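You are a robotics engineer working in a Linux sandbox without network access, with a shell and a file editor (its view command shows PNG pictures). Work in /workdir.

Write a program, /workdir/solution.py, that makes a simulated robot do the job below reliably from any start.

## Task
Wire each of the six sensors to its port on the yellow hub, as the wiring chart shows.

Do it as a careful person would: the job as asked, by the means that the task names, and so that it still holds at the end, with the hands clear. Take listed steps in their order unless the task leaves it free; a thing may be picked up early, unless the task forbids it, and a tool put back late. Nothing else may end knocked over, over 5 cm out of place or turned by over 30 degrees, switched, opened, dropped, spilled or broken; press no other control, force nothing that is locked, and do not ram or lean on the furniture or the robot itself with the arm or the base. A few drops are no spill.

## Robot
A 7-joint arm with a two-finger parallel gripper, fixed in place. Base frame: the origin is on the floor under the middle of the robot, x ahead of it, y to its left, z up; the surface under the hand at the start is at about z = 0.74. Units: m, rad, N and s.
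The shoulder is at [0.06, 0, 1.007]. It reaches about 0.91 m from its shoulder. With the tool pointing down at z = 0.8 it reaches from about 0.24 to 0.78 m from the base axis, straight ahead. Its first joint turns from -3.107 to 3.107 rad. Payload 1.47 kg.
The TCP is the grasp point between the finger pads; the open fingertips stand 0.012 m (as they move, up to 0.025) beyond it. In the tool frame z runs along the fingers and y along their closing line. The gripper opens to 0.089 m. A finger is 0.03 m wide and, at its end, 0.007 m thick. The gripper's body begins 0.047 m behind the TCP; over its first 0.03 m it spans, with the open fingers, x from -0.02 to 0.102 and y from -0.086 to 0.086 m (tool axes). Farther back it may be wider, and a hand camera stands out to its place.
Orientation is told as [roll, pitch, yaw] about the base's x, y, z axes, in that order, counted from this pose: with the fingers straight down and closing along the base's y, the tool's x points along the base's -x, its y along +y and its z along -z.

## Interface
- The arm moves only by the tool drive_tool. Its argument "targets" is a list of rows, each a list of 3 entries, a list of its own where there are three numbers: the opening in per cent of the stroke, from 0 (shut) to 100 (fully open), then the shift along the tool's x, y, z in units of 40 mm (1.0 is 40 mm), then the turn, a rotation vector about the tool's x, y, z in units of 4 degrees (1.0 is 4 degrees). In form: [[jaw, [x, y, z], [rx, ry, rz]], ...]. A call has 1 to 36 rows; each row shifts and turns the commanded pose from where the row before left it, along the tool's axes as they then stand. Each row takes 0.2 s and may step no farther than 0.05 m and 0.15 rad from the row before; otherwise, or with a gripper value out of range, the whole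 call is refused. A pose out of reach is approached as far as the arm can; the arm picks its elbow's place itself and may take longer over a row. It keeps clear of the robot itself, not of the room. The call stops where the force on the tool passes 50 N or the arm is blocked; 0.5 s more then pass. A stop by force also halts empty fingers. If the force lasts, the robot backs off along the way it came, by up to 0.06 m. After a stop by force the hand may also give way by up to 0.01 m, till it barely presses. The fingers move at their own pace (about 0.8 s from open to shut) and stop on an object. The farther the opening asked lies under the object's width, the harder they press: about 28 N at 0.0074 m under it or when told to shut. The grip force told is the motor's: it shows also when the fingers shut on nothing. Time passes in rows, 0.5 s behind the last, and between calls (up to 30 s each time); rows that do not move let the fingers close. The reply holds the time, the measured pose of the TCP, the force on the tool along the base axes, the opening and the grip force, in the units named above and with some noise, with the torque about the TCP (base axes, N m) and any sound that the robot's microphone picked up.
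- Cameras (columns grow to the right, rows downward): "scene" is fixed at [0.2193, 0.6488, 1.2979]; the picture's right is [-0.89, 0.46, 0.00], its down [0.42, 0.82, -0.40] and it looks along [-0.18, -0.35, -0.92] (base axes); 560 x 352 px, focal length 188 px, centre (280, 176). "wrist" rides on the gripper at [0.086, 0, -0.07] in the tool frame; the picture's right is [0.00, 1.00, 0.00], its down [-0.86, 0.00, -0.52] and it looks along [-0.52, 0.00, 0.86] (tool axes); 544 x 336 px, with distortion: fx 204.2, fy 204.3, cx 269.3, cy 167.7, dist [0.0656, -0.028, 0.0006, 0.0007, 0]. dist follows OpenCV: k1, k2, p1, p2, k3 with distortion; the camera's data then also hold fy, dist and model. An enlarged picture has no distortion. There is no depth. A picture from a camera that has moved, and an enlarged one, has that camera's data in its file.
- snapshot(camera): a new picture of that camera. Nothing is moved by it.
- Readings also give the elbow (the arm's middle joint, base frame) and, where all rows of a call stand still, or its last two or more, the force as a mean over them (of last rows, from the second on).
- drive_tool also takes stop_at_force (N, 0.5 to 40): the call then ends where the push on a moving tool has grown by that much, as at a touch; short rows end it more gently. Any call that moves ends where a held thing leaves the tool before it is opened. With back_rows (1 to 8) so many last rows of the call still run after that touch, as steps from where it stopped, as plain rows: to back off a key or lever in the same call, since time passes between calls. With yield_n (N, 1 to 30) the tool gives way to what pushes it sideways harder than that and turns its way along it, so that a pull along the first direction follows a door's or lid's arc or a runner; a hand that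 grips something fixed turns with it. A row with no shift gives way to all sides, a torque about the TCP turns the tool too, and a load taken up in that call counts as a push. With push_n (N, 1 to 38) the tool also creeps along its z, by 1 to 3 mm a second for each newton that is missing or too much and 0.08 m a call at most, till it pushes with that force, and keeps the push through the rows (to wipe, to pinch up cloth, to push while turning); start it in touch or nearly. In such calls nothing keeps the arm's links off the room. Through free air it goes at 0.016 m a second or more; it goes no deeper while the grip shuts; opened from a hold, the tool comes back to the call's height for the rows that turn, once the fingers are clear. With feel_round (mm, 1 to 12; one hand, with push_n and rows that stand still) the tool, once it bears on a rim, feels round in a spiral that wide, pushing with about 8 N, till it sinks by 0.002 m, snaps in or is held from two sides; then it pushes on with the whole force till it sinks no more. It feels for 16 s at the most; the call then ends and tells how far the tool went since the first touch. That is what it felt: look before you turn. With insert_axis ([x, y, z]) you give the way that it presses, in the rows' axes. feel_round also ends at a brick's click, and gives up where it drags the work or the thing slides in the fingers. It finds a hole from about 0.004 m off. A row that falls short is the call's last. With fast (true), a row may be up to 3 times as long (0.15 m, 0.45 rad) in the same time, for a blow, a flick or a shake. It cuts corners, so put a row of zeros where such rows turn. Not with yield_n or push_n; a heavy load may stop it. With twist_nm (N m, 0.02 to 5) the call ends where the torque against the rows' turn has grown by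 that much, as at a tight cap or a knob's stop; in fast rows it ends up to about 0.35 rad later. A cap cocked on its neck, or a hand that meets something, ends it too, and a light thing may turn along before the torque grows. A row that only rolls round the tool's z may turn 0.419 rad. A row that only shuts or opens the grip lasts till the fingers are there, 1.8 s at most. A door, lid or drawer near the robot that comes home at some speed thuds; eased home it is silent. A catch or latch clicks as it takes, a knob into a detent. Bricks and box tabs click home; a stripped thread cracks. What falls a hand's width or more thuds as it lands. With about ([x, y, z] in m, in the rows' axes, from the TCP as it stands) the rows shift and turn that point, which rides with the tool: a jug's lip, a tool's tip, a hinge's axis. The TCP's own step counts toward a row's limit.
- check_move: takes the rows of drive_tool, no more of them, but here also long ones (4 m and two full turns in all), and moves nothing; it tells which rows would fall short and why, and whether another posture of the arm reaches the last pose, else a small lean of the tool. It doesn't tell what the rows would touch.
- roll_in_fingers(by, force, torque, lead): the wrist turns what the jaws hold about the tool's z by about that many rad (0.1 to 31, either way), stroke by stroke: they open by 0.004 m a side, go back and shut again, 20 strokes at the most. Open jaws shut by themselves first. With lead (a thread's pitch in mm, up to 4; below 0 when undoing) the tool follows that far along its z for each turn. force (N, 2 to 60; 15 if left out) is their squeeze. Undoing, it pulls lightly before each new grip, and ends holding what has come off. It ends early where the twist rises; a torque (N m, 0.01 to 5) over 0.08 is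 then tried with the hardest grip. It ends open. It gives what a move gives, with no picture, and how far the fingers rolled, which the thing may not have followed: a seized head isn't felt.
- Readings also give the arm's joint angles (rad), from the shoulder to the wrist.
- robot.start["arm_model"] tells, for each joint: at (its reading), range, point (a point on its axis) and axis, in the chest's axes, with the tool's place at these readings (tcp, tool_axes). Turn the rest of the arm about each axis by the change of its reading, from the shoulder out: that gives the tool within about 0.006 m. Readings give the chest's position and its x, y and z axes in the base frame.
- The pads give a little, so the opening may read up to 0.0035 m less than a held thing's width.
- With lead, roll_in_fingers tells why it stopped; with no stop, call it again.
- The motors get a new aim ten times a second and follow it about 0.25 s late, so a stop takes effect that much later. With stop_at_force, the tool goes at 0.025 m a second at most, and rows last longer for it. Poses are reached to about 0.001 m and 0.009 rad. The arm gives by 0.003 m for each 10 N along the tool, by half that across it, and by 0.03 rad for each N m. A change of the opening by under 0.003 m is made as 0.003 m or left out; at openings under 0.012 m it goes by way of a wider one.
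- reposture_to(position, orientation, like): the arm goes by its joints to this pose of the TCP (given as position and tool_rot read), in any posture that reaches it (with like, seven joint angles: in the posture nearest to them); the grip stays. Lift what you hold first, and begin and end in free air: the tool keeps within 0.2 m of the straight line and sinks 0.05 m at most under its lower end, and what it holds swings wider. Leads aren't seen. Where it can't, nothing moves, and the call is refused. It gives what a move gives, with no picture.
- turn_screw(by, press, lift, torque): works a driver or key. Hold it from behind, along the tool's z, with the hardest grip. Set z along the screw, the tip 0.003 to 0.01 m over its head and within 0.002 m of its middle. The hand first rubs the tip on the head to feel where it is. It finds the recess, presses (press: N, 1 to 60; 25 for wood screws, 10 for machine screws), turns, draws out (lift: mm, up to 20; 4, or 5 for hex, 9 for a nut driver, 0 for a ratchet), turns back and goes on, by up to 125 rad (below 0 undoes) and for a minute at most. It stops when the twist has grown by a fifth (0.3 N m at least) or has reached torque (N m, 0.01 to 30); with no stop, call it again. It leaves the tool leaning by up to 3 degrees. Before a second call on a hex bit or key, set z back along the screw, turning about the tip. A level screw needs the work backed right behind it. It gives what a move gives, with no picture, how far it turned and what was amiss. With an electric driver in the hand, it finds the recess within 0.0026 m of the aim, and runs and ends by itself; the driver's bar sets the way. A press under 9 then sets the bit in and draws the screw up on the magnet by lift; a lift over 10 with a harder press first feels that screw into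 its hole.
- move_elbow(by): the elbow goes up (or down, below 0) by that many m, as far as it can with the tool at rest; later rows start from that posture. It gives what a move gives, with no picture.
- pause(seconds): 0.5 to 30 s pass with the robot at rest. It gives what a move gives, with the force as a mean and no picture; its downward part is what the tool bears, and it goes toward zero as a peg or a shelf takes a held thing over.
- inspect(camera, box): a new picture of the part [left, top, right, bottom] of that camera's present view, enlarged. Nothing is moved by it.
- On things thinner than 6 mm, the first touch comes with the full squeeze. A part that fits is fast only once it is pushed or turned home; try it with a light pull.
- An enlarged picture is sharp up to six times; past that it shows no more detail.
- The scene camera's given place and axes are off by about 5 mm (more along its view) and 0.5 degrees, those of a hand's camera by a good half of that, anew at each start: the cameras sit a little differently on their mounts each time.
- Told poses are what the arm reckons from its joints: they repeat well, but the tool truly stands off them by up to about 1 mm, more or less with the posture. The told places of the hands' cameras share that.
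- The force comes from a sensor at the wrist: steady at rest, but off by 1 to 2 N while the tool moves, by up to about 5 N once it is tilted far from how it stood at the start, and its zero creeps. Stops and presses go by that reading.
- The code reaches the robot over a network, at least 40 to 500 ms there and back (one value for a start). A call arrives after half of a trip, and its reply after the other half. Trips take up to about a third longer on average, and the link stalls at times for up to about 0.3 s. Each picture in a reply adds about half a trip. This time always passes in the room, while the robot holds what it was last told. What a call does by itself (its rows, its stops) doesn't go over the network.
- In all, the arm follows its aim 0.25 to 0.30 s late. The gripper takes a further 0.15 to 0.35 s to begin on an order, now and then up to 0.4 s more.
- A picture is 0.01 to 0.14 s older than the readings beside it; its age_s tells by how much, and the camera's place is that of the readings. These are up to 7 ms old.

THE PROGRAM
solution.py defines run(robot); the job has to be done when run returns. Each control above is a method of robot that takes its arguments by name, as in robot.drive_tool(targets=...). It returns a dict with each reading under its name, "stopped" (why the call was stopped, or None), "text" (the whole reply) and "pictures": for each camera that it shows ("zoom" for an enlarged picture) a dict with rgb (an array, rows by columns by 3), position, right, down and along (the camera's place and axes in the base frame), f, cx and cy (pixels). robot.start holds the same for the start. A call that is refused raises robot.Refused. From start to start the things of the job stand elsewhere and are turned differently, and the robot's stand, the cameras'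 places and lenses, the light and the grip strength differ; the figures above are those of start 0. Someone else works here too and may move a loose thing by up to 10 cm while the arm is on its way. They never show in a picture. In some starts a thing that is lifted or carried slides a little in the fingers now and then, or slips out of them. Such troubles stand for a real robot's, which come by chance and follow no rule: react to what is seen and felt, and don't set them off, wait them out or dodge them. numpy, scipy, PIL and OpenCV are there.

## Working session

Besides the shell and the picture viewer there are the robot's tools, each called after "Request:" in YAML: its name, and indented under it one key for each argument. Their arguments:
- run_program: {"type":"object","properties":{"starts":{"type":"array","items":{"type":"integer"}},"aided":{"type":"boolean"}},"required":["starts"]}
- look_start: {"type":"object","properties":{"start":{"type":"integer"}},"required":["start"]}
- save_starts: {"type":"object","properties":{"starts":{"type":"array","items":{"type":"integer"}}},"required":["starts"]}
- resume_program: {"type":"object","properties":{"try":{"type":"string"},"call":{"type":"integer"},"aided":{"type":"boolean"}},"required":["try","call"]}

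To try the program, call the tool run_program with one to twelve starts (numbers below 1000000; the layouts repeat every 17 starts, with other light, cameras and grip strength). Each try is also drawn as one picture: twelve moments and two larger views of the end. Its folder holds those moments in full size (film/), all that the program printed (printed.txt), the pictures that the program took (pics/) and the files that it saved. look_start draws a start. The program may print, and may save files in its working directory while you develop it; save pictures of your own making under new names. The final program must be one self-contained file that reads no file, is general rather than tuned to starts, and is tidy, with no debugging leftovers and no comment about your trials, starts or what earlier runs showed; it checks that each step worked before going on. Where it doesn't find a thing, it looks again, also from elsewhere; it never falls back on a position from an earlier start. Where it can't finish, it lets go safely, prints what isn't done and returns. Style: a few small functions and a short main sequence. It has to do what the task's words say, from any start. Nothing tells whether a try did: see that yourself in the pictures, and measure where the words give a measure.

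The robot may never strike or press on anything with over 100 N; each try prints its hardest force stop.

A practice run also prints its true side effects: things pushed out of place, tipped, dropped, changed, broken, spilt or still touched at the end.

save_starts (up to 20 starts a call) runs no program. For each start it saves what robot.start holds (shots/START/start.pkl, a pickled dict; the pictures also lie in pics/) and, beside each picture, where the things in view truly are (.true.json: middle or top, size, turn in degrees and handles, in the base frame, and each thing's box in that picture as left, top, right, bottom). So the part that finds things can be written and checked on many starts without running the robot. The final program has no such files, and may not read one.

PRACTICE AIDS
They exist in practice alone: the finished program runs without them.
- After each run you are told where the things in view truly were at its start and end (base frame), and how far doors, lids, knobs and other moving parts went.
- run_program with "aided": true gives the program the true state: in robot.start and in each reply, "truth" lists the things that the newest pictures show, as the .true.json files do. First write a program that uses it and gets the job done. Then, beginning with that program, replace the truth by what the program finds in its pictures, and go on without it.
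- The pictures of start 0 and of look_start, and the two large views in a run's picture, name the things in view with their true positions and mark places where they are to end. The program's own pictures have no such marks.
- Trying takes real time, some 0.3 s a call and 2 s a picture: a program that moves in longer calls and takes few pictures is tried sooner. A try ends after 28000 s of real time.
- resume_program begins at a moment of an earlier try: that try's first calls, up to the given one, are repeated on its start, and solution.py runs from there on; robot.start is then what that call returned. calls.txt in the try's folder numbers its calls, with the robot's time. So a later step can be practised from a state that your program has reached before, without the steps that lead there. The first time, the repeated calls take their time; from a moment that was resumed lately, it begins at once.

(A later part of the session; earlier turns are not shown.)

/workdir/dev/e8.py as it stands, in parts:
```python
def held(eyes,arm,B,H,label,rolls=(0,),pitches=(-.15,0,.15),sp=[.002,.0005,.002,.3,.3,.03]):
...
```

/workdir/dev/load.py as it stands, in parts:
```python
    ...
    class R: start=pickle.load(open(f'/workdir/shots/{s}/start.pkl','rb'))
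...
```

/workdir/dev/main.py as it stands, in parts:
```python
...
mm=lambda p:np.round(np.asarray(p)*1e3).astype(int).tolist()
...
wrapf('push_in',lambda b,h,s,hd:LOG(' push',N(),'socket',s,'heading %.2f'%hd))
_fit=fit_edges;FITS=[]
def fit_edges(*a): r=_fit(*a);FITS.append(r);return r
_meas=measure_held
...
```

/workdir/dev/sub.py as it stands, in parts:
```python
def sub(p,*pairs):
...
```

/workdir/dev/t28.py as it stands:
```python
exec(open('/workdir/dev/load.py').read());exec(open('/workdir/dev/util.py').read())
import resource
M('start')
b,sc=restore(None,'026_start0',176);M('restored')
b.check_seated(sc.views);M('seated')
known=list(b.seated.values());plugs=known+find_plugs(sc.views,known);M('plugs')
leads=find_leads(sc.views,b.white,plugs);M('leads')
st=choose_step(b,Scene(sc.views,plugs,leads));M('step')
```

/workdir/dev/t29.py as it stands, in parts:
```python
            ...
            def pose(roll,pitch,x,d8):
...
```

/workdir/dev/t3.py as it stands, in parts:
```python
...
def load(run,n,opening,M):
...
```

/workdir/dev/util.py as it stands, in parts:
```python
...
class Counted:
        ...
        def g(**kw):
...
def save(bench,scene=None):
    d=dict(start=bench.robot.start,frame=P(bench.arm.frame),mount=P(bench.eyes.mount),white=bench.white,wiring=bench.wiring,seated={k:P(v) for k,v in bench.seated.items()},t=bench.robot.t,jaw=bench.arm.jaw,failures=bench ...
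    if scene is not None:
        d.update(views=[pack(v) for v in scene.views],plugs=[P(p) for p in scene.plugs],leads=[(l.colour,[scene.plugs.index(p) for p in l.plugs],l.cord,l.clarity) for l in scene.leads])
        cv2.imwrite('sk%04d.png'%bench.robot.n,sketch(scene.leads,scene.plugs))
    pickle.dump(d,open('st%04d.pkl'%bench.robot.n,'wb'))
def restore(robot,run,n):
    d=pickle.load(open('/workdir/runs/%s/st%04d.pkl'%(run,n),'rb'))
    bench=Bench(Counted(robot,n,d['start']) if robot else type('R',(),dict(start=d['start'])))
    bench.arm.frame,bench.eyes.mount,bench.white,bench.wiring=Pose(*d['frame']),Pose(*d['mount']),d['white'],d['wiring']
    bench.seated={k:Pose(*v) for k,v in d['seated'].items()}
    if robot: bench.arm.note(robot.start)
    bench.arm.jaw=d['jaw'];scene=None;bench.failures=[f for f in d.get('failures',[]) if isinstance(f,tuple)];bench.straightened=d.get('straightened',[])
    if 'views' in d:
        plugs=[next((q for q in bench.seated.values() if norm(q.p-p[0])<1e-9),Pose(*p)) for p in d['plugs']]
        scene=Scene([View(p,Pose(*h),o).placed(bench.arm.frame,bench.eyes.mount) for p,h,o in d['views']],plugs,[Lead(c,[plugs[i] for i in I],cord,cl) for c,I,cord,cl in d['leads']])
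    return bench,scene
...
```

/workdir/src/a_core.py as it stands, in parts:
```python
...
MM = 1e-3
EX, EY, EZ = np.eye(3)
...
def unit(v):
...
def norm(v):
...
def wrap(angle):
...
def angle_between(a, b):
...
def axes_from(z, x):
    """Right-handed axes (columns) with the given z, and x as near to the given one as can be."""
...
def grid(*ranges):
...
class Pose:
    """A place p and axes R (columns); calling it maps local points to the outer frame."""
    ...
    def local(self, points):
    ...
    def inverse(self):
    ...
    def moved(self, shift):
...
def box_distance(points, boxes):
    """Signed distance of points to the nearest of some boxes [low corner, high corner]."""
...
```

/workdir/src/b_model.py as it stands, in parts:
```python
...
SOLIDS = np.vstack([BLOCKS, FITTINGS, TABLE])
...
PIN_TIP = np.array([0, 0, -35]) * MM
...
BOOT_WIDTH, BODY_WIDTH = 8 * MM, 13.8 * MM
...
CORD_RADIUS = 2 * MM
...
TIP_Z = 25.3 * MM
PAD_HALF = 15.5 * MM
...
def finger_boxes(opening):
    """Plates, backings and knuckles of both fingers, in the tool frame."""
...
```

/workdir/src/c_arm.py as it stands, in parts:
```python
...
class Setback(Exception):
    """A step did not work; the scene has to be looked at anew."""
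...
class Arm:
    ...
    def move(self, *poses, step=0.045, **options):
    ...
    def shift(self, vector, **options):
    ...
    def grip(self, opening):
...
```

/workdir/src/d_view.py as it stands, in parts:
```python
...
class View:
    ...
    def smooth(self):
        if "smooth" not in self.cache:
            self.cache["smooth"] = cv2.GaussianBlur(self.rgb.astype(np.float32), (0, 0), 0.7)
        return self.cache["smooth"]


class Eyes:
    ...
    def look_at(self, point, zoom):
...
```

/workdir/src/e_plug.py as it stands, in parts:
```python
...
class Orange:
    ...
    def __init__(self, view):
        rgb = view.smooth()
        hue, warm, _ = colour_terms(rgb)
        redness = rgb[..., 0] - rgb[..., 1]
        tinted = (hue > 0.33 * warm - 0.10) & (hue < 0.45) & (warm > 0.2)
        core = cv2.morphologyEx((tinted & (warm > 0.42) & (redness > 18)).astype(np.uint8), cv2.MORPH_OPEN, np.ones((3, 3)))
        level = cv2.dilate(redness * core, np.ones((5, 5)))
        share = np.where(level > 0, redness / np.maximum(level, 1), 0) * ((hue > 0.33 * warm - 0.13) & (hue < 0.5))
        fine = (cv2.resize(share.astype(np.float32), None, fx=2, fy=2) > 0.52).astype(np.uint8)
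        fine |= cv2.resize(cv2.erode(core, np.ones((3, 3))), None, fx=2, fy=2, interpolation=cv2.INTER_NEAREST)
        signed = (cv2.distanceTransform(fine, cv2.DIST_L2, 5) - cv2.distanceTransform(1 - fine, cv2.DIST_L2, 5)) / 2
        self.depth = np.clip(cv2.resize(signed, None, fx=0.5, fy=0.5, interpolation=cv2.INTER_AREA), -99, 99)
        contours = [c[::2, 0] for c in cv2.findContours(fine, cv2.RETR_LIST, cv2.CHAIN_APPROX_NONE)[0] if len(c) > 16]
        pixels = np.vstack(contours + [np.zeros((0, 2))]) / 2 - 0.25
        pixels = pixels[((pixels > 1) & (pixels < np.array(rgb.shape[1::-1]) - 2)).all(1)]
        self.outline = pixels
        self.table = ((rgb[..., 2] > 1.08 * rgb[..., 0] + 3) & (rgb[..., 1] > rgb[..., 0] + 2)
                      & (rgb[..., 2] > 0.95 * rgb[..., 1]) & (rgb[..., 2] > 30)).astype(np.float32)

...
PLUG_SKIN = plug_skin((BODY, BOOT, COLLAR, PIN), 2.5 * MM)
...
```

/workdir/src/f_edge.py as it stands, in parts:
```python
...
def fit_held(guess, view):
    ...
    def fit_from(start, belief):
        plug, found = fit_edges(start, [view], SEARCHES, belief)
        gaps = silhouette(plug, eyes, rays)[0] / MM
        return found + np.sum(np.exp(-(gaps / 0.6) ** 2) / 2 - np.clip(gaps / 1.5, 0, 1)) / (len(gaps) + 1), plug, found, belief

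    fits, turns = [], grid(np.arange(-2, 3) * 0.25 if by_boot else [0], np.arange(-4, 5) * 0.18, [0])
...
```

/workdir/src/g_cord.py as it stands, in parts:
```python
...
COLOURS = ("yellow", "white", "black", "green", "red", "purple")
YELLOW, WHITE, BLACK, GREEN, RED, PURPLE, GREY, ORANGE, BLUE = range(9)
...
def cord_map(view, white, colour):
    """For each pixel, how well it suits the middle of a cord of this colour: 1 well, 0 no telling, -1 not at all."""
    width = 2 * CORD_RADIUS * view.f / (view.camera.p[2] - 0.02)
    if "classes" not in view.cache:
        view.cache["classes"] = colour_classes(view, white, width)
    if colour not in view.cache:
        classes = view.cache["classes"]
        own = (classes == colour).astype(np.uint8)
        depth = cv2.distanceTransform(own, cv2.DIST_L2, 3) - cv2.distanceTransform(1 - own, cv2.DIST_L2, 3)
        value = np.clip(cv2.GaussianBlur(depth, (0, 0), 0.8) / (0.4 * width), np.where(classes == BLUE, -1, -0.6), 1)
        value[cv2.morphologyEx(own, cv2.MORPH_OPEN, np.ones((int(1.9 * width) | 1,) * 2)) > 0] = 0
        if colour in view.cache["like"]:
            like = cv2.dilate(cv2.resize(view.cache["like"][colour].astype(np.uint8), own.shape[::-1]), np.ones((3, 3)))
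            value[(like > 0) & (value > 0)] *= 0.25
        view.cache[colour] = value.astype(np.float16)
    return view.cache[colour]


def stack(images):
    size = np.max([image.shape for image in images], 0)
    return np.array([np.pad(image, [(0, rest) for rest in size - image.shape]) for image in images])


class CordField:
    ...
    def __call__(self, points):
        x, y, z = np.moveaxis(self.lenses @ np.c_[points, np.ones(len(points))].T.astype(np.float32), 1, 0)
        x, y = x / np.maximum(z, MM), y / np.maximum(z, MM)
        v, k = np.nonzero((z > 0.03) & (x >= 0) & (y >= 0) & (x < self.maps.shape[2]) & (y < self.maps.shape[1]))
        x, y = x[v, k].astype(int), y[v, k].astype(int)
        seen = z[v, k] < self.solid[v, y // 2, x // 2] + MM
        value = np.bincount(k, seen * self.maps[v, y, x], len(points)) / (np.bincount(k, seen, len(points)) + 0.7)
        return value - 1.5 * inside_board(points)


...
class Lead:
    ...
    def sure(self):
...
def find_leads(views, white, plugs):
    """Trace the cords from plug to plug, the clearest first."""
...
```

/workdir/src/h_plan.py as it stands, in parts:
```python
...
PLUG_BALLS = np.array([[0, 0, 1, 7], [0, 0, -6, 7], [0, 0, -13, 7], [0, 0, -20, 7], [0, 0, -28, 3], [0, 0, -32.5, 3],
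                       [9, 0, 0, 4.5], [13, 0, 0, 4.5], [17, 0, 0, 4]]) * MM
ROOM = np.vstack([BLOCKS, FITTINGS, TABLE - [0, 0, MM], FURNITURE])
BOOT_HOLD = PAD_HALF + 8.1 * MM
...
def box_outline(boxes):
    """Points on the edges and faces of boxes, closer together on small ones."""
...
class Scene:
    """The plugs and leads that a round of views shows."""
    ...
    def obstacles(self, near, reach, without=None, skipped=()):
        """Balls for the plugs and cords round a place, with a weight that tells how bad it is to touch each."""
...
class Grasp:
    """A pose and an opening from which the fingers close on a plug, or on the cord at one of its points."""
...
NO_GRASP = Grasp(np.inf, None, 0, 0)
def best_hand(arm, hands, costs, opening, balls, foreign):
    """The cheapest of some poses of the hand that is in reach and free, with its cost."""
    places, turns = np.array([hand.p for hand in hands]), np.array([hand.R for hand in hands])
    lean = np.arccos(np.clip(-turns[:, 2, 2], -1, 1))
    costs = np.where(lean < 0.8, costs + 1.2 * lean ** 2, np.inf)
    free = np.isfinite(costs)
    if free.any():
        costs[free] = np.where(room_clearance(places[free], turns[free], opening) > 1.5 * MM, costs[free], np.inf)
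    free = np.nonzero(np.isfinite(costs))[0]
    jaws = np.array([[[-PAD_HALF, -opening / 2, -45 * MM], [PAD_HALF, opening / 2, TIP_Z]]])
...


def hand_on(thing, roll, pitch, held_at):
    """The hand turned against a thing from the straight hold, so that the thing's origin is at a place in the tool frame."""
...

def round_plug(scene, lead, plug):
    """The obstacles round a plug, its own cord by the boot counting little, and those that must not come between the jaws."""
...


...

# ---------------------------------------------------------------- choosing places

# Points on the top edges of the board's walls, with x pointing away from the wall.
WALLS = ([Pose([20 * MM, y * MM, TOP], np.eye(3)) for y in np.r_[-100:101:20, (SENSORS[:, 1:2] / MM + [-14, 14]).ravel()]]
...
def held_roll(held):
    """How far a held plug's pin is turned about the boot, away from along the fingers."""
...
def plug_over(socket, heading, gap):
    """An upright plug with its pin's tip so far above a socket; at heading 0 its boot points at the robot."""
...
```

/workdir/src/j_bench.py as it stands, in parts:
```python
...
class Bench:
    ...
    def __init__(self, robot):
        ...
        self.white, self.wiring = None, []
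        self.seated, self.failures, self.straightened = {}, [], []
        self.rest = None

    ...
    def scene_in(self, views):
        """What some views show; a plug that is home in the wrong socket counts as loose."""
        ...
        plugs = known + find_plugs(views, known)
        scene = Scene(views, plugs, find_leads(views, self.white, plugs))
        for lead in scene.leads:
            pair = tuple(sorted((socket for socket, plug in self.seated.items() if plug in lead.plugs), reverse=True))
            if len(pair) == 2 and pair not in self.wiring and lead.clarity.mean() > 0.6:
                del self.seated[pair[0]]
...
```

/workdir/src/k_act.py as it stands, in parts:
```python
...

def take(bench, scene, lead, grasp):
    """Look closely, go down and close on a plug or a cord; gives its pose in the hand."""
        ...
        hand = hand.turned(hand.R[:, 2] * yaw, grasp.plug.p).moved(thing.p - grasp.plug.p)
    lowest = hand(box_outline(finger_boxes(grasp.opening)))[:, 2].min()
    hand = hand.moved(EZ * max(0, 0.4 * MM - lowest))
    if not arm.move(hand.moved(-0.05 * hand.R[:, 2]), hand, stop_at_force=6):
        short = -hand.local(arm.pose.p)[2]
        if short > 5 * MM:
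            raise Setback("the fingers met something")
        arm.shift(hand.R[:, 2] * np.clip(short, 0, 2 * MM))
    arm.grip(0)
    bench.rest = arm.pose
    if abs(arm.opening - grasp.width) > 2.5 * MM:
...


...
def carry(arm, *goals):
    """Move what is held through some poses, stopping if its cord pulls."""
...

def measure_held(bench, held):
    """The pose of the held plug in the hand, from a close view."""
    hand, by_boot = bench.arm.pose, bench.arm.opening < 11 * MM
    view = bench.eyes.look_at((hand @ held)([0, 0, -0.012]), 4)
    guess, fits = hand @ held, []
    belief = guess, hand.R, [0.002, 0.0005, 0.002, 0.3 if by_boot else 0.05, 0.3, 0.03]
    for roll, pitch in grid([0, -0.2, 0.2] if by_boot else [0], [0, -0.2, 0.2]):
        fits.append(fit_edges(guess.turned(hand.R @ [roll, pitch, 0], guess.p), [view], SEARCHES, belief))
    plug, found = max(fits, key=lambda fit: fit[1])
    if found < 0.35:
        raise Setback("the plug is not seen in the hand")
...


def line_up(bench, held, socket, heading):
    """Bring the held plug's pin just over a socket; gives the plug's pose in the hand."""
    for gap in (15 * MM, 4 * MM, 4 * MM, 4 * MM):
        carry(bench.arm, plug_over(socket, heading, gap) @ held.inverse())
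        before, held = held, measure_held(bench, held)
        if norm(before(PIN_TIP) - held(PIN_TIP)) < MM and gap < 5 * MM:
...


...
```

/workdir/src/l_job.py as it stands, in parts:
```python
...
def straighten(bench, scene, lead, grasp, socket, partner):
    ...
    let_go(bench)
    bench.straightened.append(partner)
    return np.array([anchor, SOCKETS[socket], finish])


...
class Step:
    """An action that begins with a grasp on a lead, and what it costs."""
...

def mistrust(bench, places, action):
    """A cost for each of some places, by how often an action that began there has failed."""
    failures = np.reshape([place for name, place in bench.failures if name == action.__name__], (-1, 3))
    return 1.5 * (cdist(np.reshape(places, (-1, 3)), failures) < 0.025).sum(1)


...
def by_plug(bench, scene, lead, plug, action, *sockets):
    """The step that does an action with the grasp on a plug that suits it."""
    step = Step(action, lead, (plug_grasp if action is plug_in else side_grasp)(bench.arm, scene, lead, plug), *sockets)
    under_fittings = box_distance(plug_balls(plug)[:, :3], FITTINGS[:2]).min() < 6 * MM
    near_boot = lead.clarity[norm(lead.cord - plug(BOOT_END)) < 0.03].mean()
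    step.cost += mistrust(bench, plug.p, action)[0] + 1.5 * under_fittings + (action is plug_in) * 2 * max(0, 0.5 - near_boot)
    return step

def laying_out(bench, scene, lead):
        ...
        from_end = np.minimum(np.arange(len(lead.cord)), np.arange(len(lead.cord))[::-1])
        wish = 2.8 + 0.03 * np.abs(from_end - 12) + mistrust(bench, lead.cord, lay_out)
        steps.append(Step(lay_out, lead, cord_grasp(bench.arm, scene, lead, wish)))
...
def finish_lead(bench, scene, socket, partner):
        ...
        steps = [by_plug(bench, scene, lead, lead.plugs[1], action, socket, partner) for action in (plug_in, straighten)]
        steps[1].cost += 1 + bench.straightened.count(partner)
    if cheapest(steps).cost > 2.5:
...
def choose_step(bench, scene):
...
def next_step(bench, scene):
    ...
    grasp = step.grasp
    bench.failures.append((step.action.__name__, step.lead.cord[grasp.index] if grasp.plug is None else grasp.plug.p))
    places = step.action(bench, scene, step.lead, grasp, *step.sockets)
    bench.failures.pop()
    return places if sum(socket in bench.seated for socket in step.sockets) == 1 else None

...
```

```bash
cd /workdir && python3 - <<'E'
exec(open('/workdir/dev/sub.py').read())
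# memory
sub('d_view.py','''        if "smooth" not in self.cache:
            self.cache["smooth"] = cv2.GaussianBlur(self.rgb.astype(np.float32), (0, 0), 0.7)
        return self.cache["smooth"]
''','''        return cv2.GaussianBlur(self.rgb.astype(np.float32), (0, 0), 0.7)
''')
sub('e_plug.py','(rgb[..., 2] > 30)).astype(np.float32)','(rgb[..., 2] > 30)).astype(np.uint8)')
s=open('src/g_cord.py').read();a=s.index('    if colour not in view.cache:');b=s.index('\n\ndef stack')
s=s[:a]+'''    classes = view.cache["classes"]
    own = (classes == colour).astype(np.uint8)
    depth = cv2.distanceTransform(own, cv2.DIST_L2, 3) - cv2.distanceTransform(1 - own, cv2.DIST_L2, 3)
    value = np.clip(cv2.GaussianBlur(depth, (0, 0), 0.8) / (0.4 * width), np.where(classes == BLUE, -1, -0.6), 1)
    value[cv2.morphologyEx(own, cv2.MORPH_OPEN, np.ones((int(1.9 * width) | 1,) * 2)) > 0] = 0
    if colour in view.cache["like"]:
        like = cv2.dilate(cv2.resize(view.cache["like"][colour].astype(np.uint8), own.shape[::-1]), np.ones((3, 3)))
        value[(like > 0) & (value > 0)] *= 0.25
    return np.round(100 * value).astype(np.int8)
'''+s[b:]
open('src/g_cord.py','w').write(s)
sub('g_cord.py','this colour: 1 well, 0 no telling, -1 not at all','this colour: 100 well, 0 no telling, -100 not at all',
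 'seen * self.maps[v, y, x], len','seen * self.maps[v, y, x] / 100, len')
sub('j_bench.py','''        scene = Scene(views, plugs, find_leads(views, self.white, plugs))
''','''        scene = Scene(views, plugs, find_leads(views, self.white, plugs))
        for view in views:
            view.cache.clear()
''','self.seated, self.failures, self.straightened = {}, [], []','self.seated, self.tried = {}, []')
sub('f_edge.py','''        return found + np.sum(np.exp(-(gaps / 0.6) ** 2) / 2 - np.clip(gaps / 1.5, 0, 1)) / (len(gaps) + 1), plug, found, belief
''','''        on_outline = np.sum(np.exp(-(gaps / 0.6) ** 2) / 2 - np.clip(gaps / 1.5, 0, 1)) / (len(gaps) + 1)
        as_guessed = np.exp(-(norm(plug(PIN_TIP) - guess(PIN_TIP)) / (2 * MM)) ** 2)
        return found + on_outline + 0.07 * as_guessed, plug, found, belief
''')
# grasps
s=open('src/h_plan.py').read();a=s.index('def round_plug');b=s.index('\n\n# ---------------------------------------------------------------- choosing places')
s=s[:a]+'''def lowest_point(hand, opening):
    return (FINGER_CORNERS(opening) @ hand.R[2]).min() + hand.p[2]


def stood(hand, opening, floor, cord):
    """The hand drawn back along its fingers till these stand neither in the floor nor in a piece of cord."""
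    x, y, z = np.abs(hand.local(cord)).T
    under = (x < PAD_HALF + MM) & (np.abs(y - opening / 2 - 3.5 * MM) < 5 * MM)
    back = max((floor - lowest_point(hand, opening)) / max(-hand.R[2, 2], 0.5), (TIP_Z + MM - z[under]).max(initial=0))
    return hand.moved(-back * hand.R[:, 2])


def depth_of(hand, point):
    """How far a point lies behind the fingertips, in mm."""
    return (TIP_Z - hand.local(point)[2]) / MM


class Site:
    """What lies round a plug: its floor, its own cord by the boot, the obstacles, and those that must not come between the jaws."""

    def __init__(self, scene, lead, plug):
        bottom = plug(PLUG_SKIN)[:, 2].min()
        self.floor = max(bottom, -2 * MM) if bottom < 2 * MM else 0.0
        cord = lead.cord[:11] if plug is lead.plugs[0] else lead.cord[:-12:-1]
        self.cord = np.maximum(cord, [-1, -1, self.floor + CORD_RADIUS])
        self.hook = angle_between(plug.R[:, 0], cord[10] - cord[6])
        self.balls = scene.obstacles(plug.p, 0.17, plug)
        own = cdist(self.balls[:, :3], cord).min(1) < 0.1 * MM
        self.balls[own, 4] = 0.08
        self.foreign = self.balls[~own]


def boot_grasp(arm, site, plug, opening):
    from_above, level = np.arctan2(-plug.R[2, 1], plug.R[2, 2]), np.arcsin(plug.R[2, 0])
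    hands, costs, pitches = [], [], np.r_[np.linspace(-0.45, 0.45, 7), level - [0.04, 0.12, 0.2]]
    for lean, pitch, depth in grid([0, -0.15, 0.15, -0.35, 0.35, -0.6, 0.6], pitches[np.abs(pitches) < 0.55], [8, 5.5, 4]):
        roll = wrap(from_above + lean)
        if abs(roll) < 1.95:
            hand = hand_on(plug, roll, pitch, [BOOT_HOLD, 0, TIP_Z - (depth - 12 * np.sin(pitch)) * MM])
            hands.append(stood(hand, opening, site.floor, site.cord))
            shallow = max(0, 6.5 - depth_of(hands[-1], plug(EX * 12 * MM)))
            costs.append(0.3 + 1.2 * pitch ** 2 + 0.03 * shallow ** 3 + 0.03 * shallow + max(0, abs(roll) - 1.6))
    return Grasp(*best_hand(arm, hands, np.array(costs), opening, site.balls, site.foreign), opening, BOOT_WIDTH, plug)


def body_grasp(arm, site, plug, opening):
    choices = grid([0, -0.25, 0.25], np.linspace(-0.45, 0.45, 7), [0, 8, -8], [12, 6]) if plug.R[2, 2] > 0.4 else np.zeros((0, 4))
    hands = [stood(hand_on(plug, roll, pitch, [x * MM, 0, TIP_Z - depth * MM]), opening, site.floor, site.cord)
             for roll, pitch, x, depth in choices]
    shallow = np.array([12 - depth_of(hand, plug.p) for hand in hands])
    costs = choices[:, :3] ** 2 @ [8, 2, 0.003] + 0.002 * shallow ** 3
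    return Grasp(*best_hand(arm, hands, costs, opening, site.balls, site.foreign), opening, BODY_WIDTH, plug)


def side_grasp(arm, site, plug, opening):
    """A grasp across the body of a lying plug, good for laying it elsewhere."""
    hands, costs = [], []
    for side, roll, along, depth in grid([1, -1], [0, -0.3, 0.3], [-24, -18, -10], [7, 4, 11]) if abs(plug.R[2, 2]) < 0.85 else ():
        spot = Pose(plug(EZ * along * MM), axes_from(EZ, side * plug.R[:, 2]))
        hand = stood(hand_on(spot, roll, 0, EZ * (TIP_Z - depth * MM)), opening, site.floor, site.cord)
        axis = hand.local(plug(np.outer(np.arange(-26, 6), EZ) * MM))
        gripped = ((np.abs(axis[:, 0]) < PAD_HALF) & (axis[:, 2] < TIP_Z - 2.5 * MM)).sum()
        if gripped > 8 and box_distance(hand.local(plug(PLUG_BALLS[6:, :3])), finger_boxes(BODY_WIDTH)).min() > 4.5 * MM:
            hands.append(hand)
            costs.append(0.05 * max(0, 18 - gripped) + 0.3 * (depth_of(hand, spot.p) < 5) + 0.1 * (1 - hand.R[0, 0]))
    return Grasp(*best_hand(arm, hands, np.array(costs), opening, site.balls, site.foreign), opening, BODY_WIDTH, plug)


def plug_grasp(arm, site, plug, to_plug_in):
    """The best grasp on a plug. To be put in, it is taken by its body if it stands, else by its boot."""
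    kinds = [(boot_grasp, 22, 0), (boot_grasp, 15, 0.25), (boot_grasp, 32, 0.15), (body_grasp, 28, 0), (body_grasp, 21, 0.3)]
    if not to_plug_in:
        kinds = [(side_grasp, 26, 0), (side_grasp, 20, 0.3)] + kinds
    best = NO_GRASP
    for kind, opening, extra in kinds:
        if best.cost > extra + 0.3:
            grasp = kind(arm, site, plug, opening * MM)
            grasp.cost = extra + grasp.cost * (1 if to_plug_in or kind is side_grasp else 0.5)
            best = min(best, grasp, key=lambda g: g.cost)
    return best


def cord_grasp(arm, scene, lead, wish):
    """The best pinch on a cord; wish gives a cost for each of its points."""
    best, opening = NO_GRASP, 16 * MM
    wish = wish + 3 * np.clip(0.5 - lead.sure, 0, 1) + 0.3 * np.clip(6 - box_distance(lead.cord, SOLIDS) / MM, 0, 4)
    for k in sorted(range(4, len(lead.cord) - 4, 2), key=lambda k: wish[k]):
        along, place = unit(lead.cord[k + 2] - lead.cord[k - 2]), np.maximum(lead.cord[k], [-1, -1, CORD_RADIUS])
        if wish[k] + 0.2 > best.cost or abs(along[2]) > 0.75 or lead.sure[k] < 0.25:
            continue
        hands, costs = [], []
        for side, roll, pitch, depth in grid([1, -1], [0, -0.3, 0.3], [0, -0.3, 0.3, -0.6, 0.6], [7, 4, 2]):
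            spot = Pose(place, axes_from(EZ, side * along))
            hand = hand_on(spot, roll, pitch, [-np.sign(pitch) * 11 * MM * (depth < 5), 0, TIP_Z - depth * MM])
            hands.append(stood(hand, opening, 0, lead.cord[:0]))
            depth = depth_of(hands[-1], place)
            costs.append(wish[k] + along[2] ** 2 + 0.06 * max(0, 5 - depth) ** 2 if depth > 1 else np.inf)
        balls = scene.obstacles(place, 0.17)
        foreign = scene.obstacles(place, 0.06, lead, range(max(0, k - 5), min(len(lead.cord), k + 6)))
        grasp = Grasp(*best_hand(arm, hands, np.array(costs), opening, balls, foreign), opening, 2 * CORD_RADIUS, index=k)
        best = min(best, grasp, key=lambda g: g.cost)
    return best
'''+s[b:]
open('src/h_plan.py','w').write(s)
sub('h_plan.py','TABLE - [0, 0, MM]','TABLE - [0, 0, 4 * MM]','''    return (FINGER_CORNERS(opening) @ hand.R[2]).min() + hand.p[2]''','''    return hand.p[2] + (finger_boxes(opening) * hand.R[2]).min(1).sum(1).min()''',
'''with its cost."""
    places''','''with its cost."""
    if not hands:
        return np.inf, None
    places''')
sub('k_act.py','''    lowest = hand(box_outline(finger_boxes(grasp.opening)))[:, 2].min()
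    hand = hand.moved(EZ * max(0, 0.4 * MM - lowest))
    if not arm.move(hand.moved(-0.05 * hand.R[:, 2]), hand, stop_at_force=6):
        short = -hand.local(arm.pose.p)[2]
        if short > 5 * MM:
            raise Setback("the fingers met something")
        arm.shift(hand.R[:, 2] * np.clip(short, 0, 2 * MM))
    arm.grip(0)
''','''    go_down(arm, hand.moved(EZ * max(0, 0.4 * MM - lowest_point(hand, grasp.opening))), lowest_point(grasp.hand, grasp.opening) < 3 * MM)
    arm.grip(0)
''','''def take(bench''','''def go_down(arm, hand, to_table):
    """Go along the fingers to a pose, and on from there till they touch if it is one on the table."""
    idle = arm.force[2]
    if not arm.move(hand.moved(-0.05 * hand.R[:, 2]), hand, stop_at_force=6) and hand.local(arm.pose.p)[2] < -5 * MM:
        raise Setback("the fingers met something")
    for _ in range(5):
        if arm.force[2] - idle > 2.5 or arm.pose.p[2] < hand.p[2] + (-3.5 if to_table else 0.7) * MM:
            break
        arm.shift(hand.R[:, 2] * MM)


def take(bench''')
s=open('src/k_act.py').read();a=s.index('def measure_held');b=s.index('def line_up')
s=s[:a]+'''def measure_held(bench, held):
    """The pose of the held plug in the hand, from a close view."""
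    hand = bench.arm.pose
    plug, found = fit_held(hand @ held, bench.eyes.look_at((hand @ held)([0, 0, -0.015]), 4))
    if found < 0.42 or bench.arm.opening < BOOT_WIDTH - 1.5 * MM:
        raise Setback("the plug is not well in the hand")
    return hand.inverse() @ plug


'''+s[b:]
open('src/k_act.py','w').write(s)
sub('k_act.py','''        carry(bench.arm, plug_over(socket, heading, gap) @ held.inverse())
''','''        if angle_between(held.R[:, 2], -EZ) > 0.65:
            raise Setback("the plug has turned in the fingers")
        carry(bench.arm, plug_over(socket, heading, gap) @ held.inverse())
''')
sub('l_job.py','    bench.straightened.append(partner)\n','',
'''def mistrust(bench, places, action):
    """A cost for each of some places, by how often an action that began there has failed."""
    failures = np.reshape([place for name, place in bench.failures if name == action.__name__], (-1, 3))
    return 1.5 * (cdist(np.reshape(places, (-1, 3)), failures) < 0.025).sum(1)
''','''def mistrust(bench, lead, places, action):
    """A cost for each of some places on a lead, by how often an action has begun there, and on that lead at all."""
    tried = np.reshape([place for name, colour, place in bench.tried if (name, colour) == (action.__name__, lead.colour)], (-1, 3))
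    return (cdist(np.reshape(places, (-1, 3)), tried) < 0.025).sum(1) + 0.25 * len(tried)
''','''    step = Step(action, lead, (plug_grasp if action is plug_in else side_grasp)(bench.arm, scene, lead, plug), *sockets)
''','''    site = Site(scene, lead, plug)
    step = Step(action, lead, plug_grasp(bench.arm, site, plug, action is plug_in), *sockets)
''','''    step.cost += mistrust(bench, plug.p, action)[0] + 1.5 * under_fittings + (action is plug_in) * 2 * max(0, 0.5 - near_boot)
''','''    step.cost += mistrust(bench, lead, plug.p, action)[0] + 1.5 * under_fittings
    if action is plug_in:
        step.cost += 2 * max(0, 0.5 - near_boot) + max(0, site.hook - 1.5)
''','mistrust(bench, lead.cord,','mistrust(bench, lead, lead.cord,','steps[1].cost += 1 + bench.straightened.count(partner)','steps[1].cost += 1.5',
'''    bench.failures.append((step.action.__name__, step.lead.cord[grasp.index] if grasp.plug is None else grasp.plug.p))
    places = step.action(bench, scene, step.lead, grasp, *step.sockets)
    bench.failures.pop()
''','''    bench.tried.append((step.action.__name__, step.lead.colour, step.lead.cord[grasp.index] if grasp.plug is None else grasp.plug.p))
    places = step.action(bench, scene, step.lead, grasp, *step.sockets)
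    if step.action is plug_in:
        bench.tried.pop()
''')
sub('dev/util.py','failures=bench.failures,straightened=bench.straightened','tried=bench.tried',"bench.failures=[f for f in d.get('failures',[]) if isinstance(f,tuple)];bench.straightened=d.get('straightened',[])","bench.tried=d.get('tried',[])")
sub('dev/main.py','''_fit=fit_edges;FITS=[]
def fit_edges(*a)''','''_fit=fit_held;FITS=[]
def fit_held(*a)''')
E
python3 dev/t28.py
cat > dev/t24.py <<'E'
exec(open('/workdir/dev/load.py').read());exec(open('/workdir/dev/util.py').read())
for a in sys.argv[1:]:
    a=a.split(',');run,n=a[:2];b,sc=restore(None,run,int(n));t=time.time()
    if len(a)>2: sc=b.scene_in(sc.views)
    st=choose_step(b,sc);g=st.grasp;s=''
    if g.plug is not None: s='w%.0f open %.0f d12 %.1f slope %.2f low %.1f hook %.1f roll %.2f'%(g.width*1e3,g.opening*1e3,depth_of(g.hand,g.plug(EX*.012)),g.hand.R[2,0],lowest_point(g.hand,g.opening)*1e3,Site(sc,st.lead,g.plug).hook,held_roll(g.hand.inverse()@g.plug))
    print(run,n,sorted(b.seated),st.action and st.action.__name__,st.lead and COLOURS[st.lead.colour],st.sockets,'%.2f grasp %.2f'%(st.cost,g.cost),g.index,s,'%.1fs'%(time.time()-t))
E
python3 dev/t24.py 026_start{0,227,1,37,1,405,2,97,2,136,2,175,3,166,3,279,3,314,4,94,9,87,9,293,11,39,11,106,11,178,11,332,11,400} 2>&1 | tail -0; python3 dev/t24.py 026_start0,227 026_start1,37 026_start1,371 026_start1,405 026_start2,97 026_start2,136 026_start2,175 026_start3,166 026_start3,279 026_start3,314 026_start4,94 026_start9,87 026_start9,293 026_start11,39 026_start11,106 026_start11,178 026_start11,332 026_start11,400
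```

```text
start peak 93 MB now 93 0.5s
restored peak 112 MB now 112 0.5s
seated peak 134 MB now 134 0.8s
plugs peak 177 MB now 165 3.7s
leads peak 206 MB now 171 8.9s
step peak 206 MB now 172 12.2s
026_start0 227 [2, 3, 7] plug_in red (10, 2) 1.15 grasp 1.15 None w8 open 15 d12 5.5 slope -0.45 low 1.1 hook 0.9 roll -1.77 0.2s
026_start1 37 [] plug_in purple (3, 7) 1.23 grasp 0.63 None w8 open 22 d12 8.0 slope -0.27 low -1.6 hook 2.0 roll 1.82 2.2s
026_start1 371 [4] bring_over red (11, 4) 2.59 grasp 2.59 52  0.4s
026_start1 405 [4] bring_over red (11, 4) 2.62 grasp 2.62 52  0.5s
026_start2 97 [3] bring_over yellow (7, 3) 2.74 grasp 2.74 56  0.2s
026_start2 136 [3] straighten yellow (7, 3) 1.58 grasp 0.08 None w14 open 26 d12 2.1 slope 0.00 low 1.9 hook 2.6 roll 1.66 0.2s
026_start2 175 [3] plug_in yellow (7, 3) 0.36 grasp 0.36 None w8 open 22 d12 7.7 slope -0.04 low -1.8 hook 0.2 roll 1.66 0.1s
026_start3 166 [2, 10] lay_out black () 1.56 grasp 3.48 34  0.9s
026_start3 279 [2, 4, 10] straighten green (11, 4) 1.82 grasp 0.32 None w14 open 26 d12 14.0 slope 0.00 low 2.5 hook 0.3 roll -1.11 0.4s
026_start3 314 [2, 4, 10] plug_in green (11, 4) 0.51 grasp 0.51 None w8 open 22 d12 5.5 slope -0.04 low -0.6 hook 0.3 roll -1.70 0.1s
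026_start4 94 [3] plug_in red (7, 3) 1.43 grasp 0.73 None w8 open 22 d12 5.2 slope -0.20 low -0.3 hook 2.2 roll 1.65 0.2s
026_start9 87 [3] bring_over black (7, 3) 2.67 grasp 2.67 52  0.4s
026_start9 293 [3] bring_over black (7, 3) 2.58 grasp 2.58 52  0.4s
026_start11 39 [] lay_out black () 1.00 grasp 2.92 52  0.8s
026_start11 106 [] plug_in black (3, 7) -1.41 grasp 0.51 None w8 open 22 d12 5.4 slope -0.04 low -0.9 hook 1.2 roll -1.65 0.2s
026_start11 178 [] plug_in black (3, 7) -1.37 grasp 0.56 None w8 open 22 d12 5.4 slope -0.04 low -0.6 hook 1.5 roll 1.56 0.4s
026_start11 332 [] plug_in black (3, 7) -1.49 grasp 0.44 None w8 open 22 d12 5.5 slope 0.01 low -0.7 hook 0.7 roll -1.66 0.2s
026_start11 400 [] plug_in black (3, 7) -1.53 grasp 0.40 None w8 open 22 d12 5.5 slope 0.10 low 0.4 hook 0.7 roll -1.39 0.3s
```

```bash
cd /workdir && wc -l src/*.py && cat dev/build.sh && cat dev/cfg.py && cat dev/main.py && cat dev/t24.py
```

```text
  103 src/a_core.py
   73 src/b_model.py
  158 src/c_arm.py
  198 src/d_view.py
  258 src/e_plug.py
   97 src/f_edge.py
  170 src/g_cord.py
  329 src/h_plan.py
   68 src/i_chart.py
   92 src/j_bench.py
  175 src/k_act.py
  264 src/l_job.py
 1985 total
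#!/bin/bash
cd /workdir; cat src/[a-y]_*.py "$@" > solution.py; python3 -m py_compile solution.py && wc -l solution.py
STEPS=6;PICS=1;PULL=0;RESUME=[]

exec(open('/workdir/dev/cfg.py').read())
B=[None]
class Enough(BaseException): pass
def N(): return B[0].robot.n
def keep(name,im): cv2.imwrite('d%04d_%s.jpg'%(N(),name),im)
def scene_pic(name,point=None,zoom=3):
    b=B[0];v=View(b.robot.start['pictures']['scene']).placed(b.arm.frame,ORIGIN)
    c=v.project(b.arm.pose.p if point is None else point);h=np.array([280,176])/zoom;c=np.clip(c,h,np.array([560,352])-h)
    keep(name,b.robot.inspect(camera='scene',box=np.r_[c-h,c+h].tolist())['pictures']['zoom']['rgb'][:,:,::-1])
def wrapf(name,before=None,after=None):
    f=globals()[name]
    def g(*a,**k):
        if before: before(*a,**k)
        r=f(*a,**k)
        if after: after(r,*a,**k)
        return r
    globals()[name]=g
_look=Eyes.look_at;LAST=[]
def look(s,*a): v=_look(s,*a);LAST[:]=LAST[-1:]+[v];return v
Eyes.look_at=look
mm=lambda p:np.round(np.asarray(p)*1e3).astype(int).tolist()
STEP=[0]
def b_step(bench,scene):
    save(bench,scene);STEP[0]+=1
    LOG('== call',N(),'t=%.0f'%bench.robot.t,'real %.0f'%(time.time()-T0),'seated',sorted(bench.seated),'views',len(scene.views),'plugs',len(scene.plugs),' '.join('%s%d:%.2f'%(COLOURS[l.colour][0],len(l.plugs),l.clarity.mean()) for l in scene.leads))
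    if STEP[0]>STEPS: raise Enough()
wrapf('next_step',b_step)
def b_take(bench,scene,lead,g): LOG(' take',COLOURS[lead.colour],'cord %d'%g.index if g.plug is None else 'plug w%.0f roll %.2f'%(g.width*1e3,held_roll(g.hand.inverse()@g.plug)),'cost %.1f'%g.cost,'at',mm(g.hand.p),'z',g.hand.R[:,2].round(2))
def a_take(r,bench,scene,lead,g): keep('take',draw(LAST[-1],[] if g.plug is None else [bench.arm.pose@r],pts=(bench.arm.pose@r).p[None]));LOG('  down',N(),'F',bench.arm.force.round(1),'open %.1f'%(bench.arm.opening*1e3),'depth',((TIP_Z-r([[.008,0,0],[.02,0,0]])[:,2])*1e3).round(1))
wrapf('take',b_take,a_take)
wrapf('lift_free',None,lambda r,arm,end,tail,*a:(scene_pic('hang',arm.pose.p-EZ*tail*.6,2) if PICS else 0))
wrapf('land',lambda arm,spot,tail,goal,*a:LOG(' land',N(),mm(spot),'->',mm(goal.p)))
def b_roll(arm,held,wall): LOG(' roll',N(),'wall',mm(wall.p[:2]),'roll %.2f'%held_roll(held))
wrapf('roll_upright',b_roll)
wrapf('push_in',lambda b,h,s,hd:LOG(' push',N(),'socket',s,'heading %.2f'%hd))
_fit=fit_held;FITS=[]
def fit_held(*a): r=_fit(*a);FITS.append(r);return r
_meas=measure_held
def measure_held(bench,held):
    FITS.clear()
    try: return _meas(bench,held)
    finally:
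        p,f=max(FITS,key=lambda t:t[1]);h=bench.arm.pose.inverse()@p
        LOG('  held',N(),'found %.2f'%f,'tip moved',((h(PIN_TIP)-held(PIN_TIP))*1e3).round(1),'roll %.2f pitch %.2f'%(held_roll(h),h.R[2,0]),'x %.1f'%(h.p[0]*1e3),'depth',((TIP_Z-h([[.008,0,0],[.02,0,0]])[:,2])*1e3).round(1),'open %.1f'%(bench.arm.opening*1e3))
        keep('held',draw(LAST[-1],[p]))
SC=[None]
_si=Bench.scene_in
def scene_in(s,v):
    before=set(s.seated);SC[0]=_si(s,v)
    if before!=set(s.seated): LOG(' UNSEATED',before-set(s.seated))
    return SC[0]
Bench.scene_in=scene_in
wrapf('choose_step',None,lambda r,*a:LOG(' step',r.action and r.action.__name__,r.sockets,'%.1f'%r.cost))
def PROBE(arm,anchor): LOG(' ran',N(),'reach %.0f'%(norm((arm.pose.p-anchor)[:2])*1e3),'F',arm.force.round(1));keep('ran',draw(B[0].eyes.look_at(arm.pose([0,0,.02]),2)))
def b_put(bench):
    import sys
    LOG(' SETBACK',N(),sys.exc_info()[1],'at',mm(bench.arm.pose.p),'F',bench.arm.force.round(1),'open %.1f'%(bench.arm.opening*1e3))
    if LAST: keep('last',draw(LAST[-1]))
    keep('fail',draw(bench.eyes.look_at(bench.arm.pose.p,1.3)));scene_pic('fail')
wrapf('put_down',b_put)
def run(robot):
    global T0
    T0=time.time()
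    try:
        if RESUME:
            key=min(RESUME,key=lambda k:abs(pickle.load(open('/workdir/runs/%s/st%04d.pkl'%k,'rb')).get('t',0)-robot.start['t']))
            bench,scene=restore(robot,*key);B[0]=bench;views=scene.views
        else:
            B[0]=bench=Bench(Counted(robot));views=bench.settle_in()
            bench.learn_wiring(views);LOG('wiring',bench.wiring,bench.wiring==[(6,1),(7,3),(8,0),(9,5),(10,2),(11,4)]);keep('chart',draw(LAST[-1]))
        wire_up(bench,views);save(bench,SC[0]);LOG('DONE',N(),sorted(bench.seated))
    except Enough: pass
    except Exception:
        import traceback;LOG(traceback.format_exc());print('EXC')
    print('seated',len(B[0].seated),'steps',STEP[0],'t %.0f real %.0f'%(B[0].robot.t,time.time()-T0))
_press=press
def press(arm,ready):
    r=_press(arm,ready)
    if r and PULL:
        p0=arm.pose;out=[]
        for k in range(1,13):
            arm.move(p0.moved(EZ*k*MM));out.append('%.1f:%.1f'%((arm.pose.p[2]-ready.p[2])*1e3,arm.force[2]))
        LOG('  pull',out);return False
    return r
exec(open('/workdir/dev/load.py').read());exec(open('/workdir/dev/util.py').read())
for a in sys.argv[1:]:
    a=a.split(',');run,n=a[:2];b,sc=restore(None,run,int(n));t=time.time()
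    if len(a)>2: sc=b.scene_in(sc.views)
    st=choose_step(b,sc);g=st.grasp;s=''
    if g.plug is not None: s='w%.0f open %.0f d12 %.1f slope %.2f low %.1f hook %.1f roll %.2f'%(g.width*1e3,g.opening*1e3,depth_of(g.hand,g.plug(EX*.012)),g.hand.R[2,0],lowest_point(g.hand,g.opening)*1e3,Site(sc,st.lead,g.plug).hook,held_roll(g.hand.inverse()@g.plug))
    print(run,n,sorted(b.seated),st.action and st.action.__name__,st.lead and COLOURS[st.lead.colour],st.sockets,'%.2f grasp %.2f'%(st.cost,g.cost),g.index,s,'%.1fs'%(time.time()-t))
```

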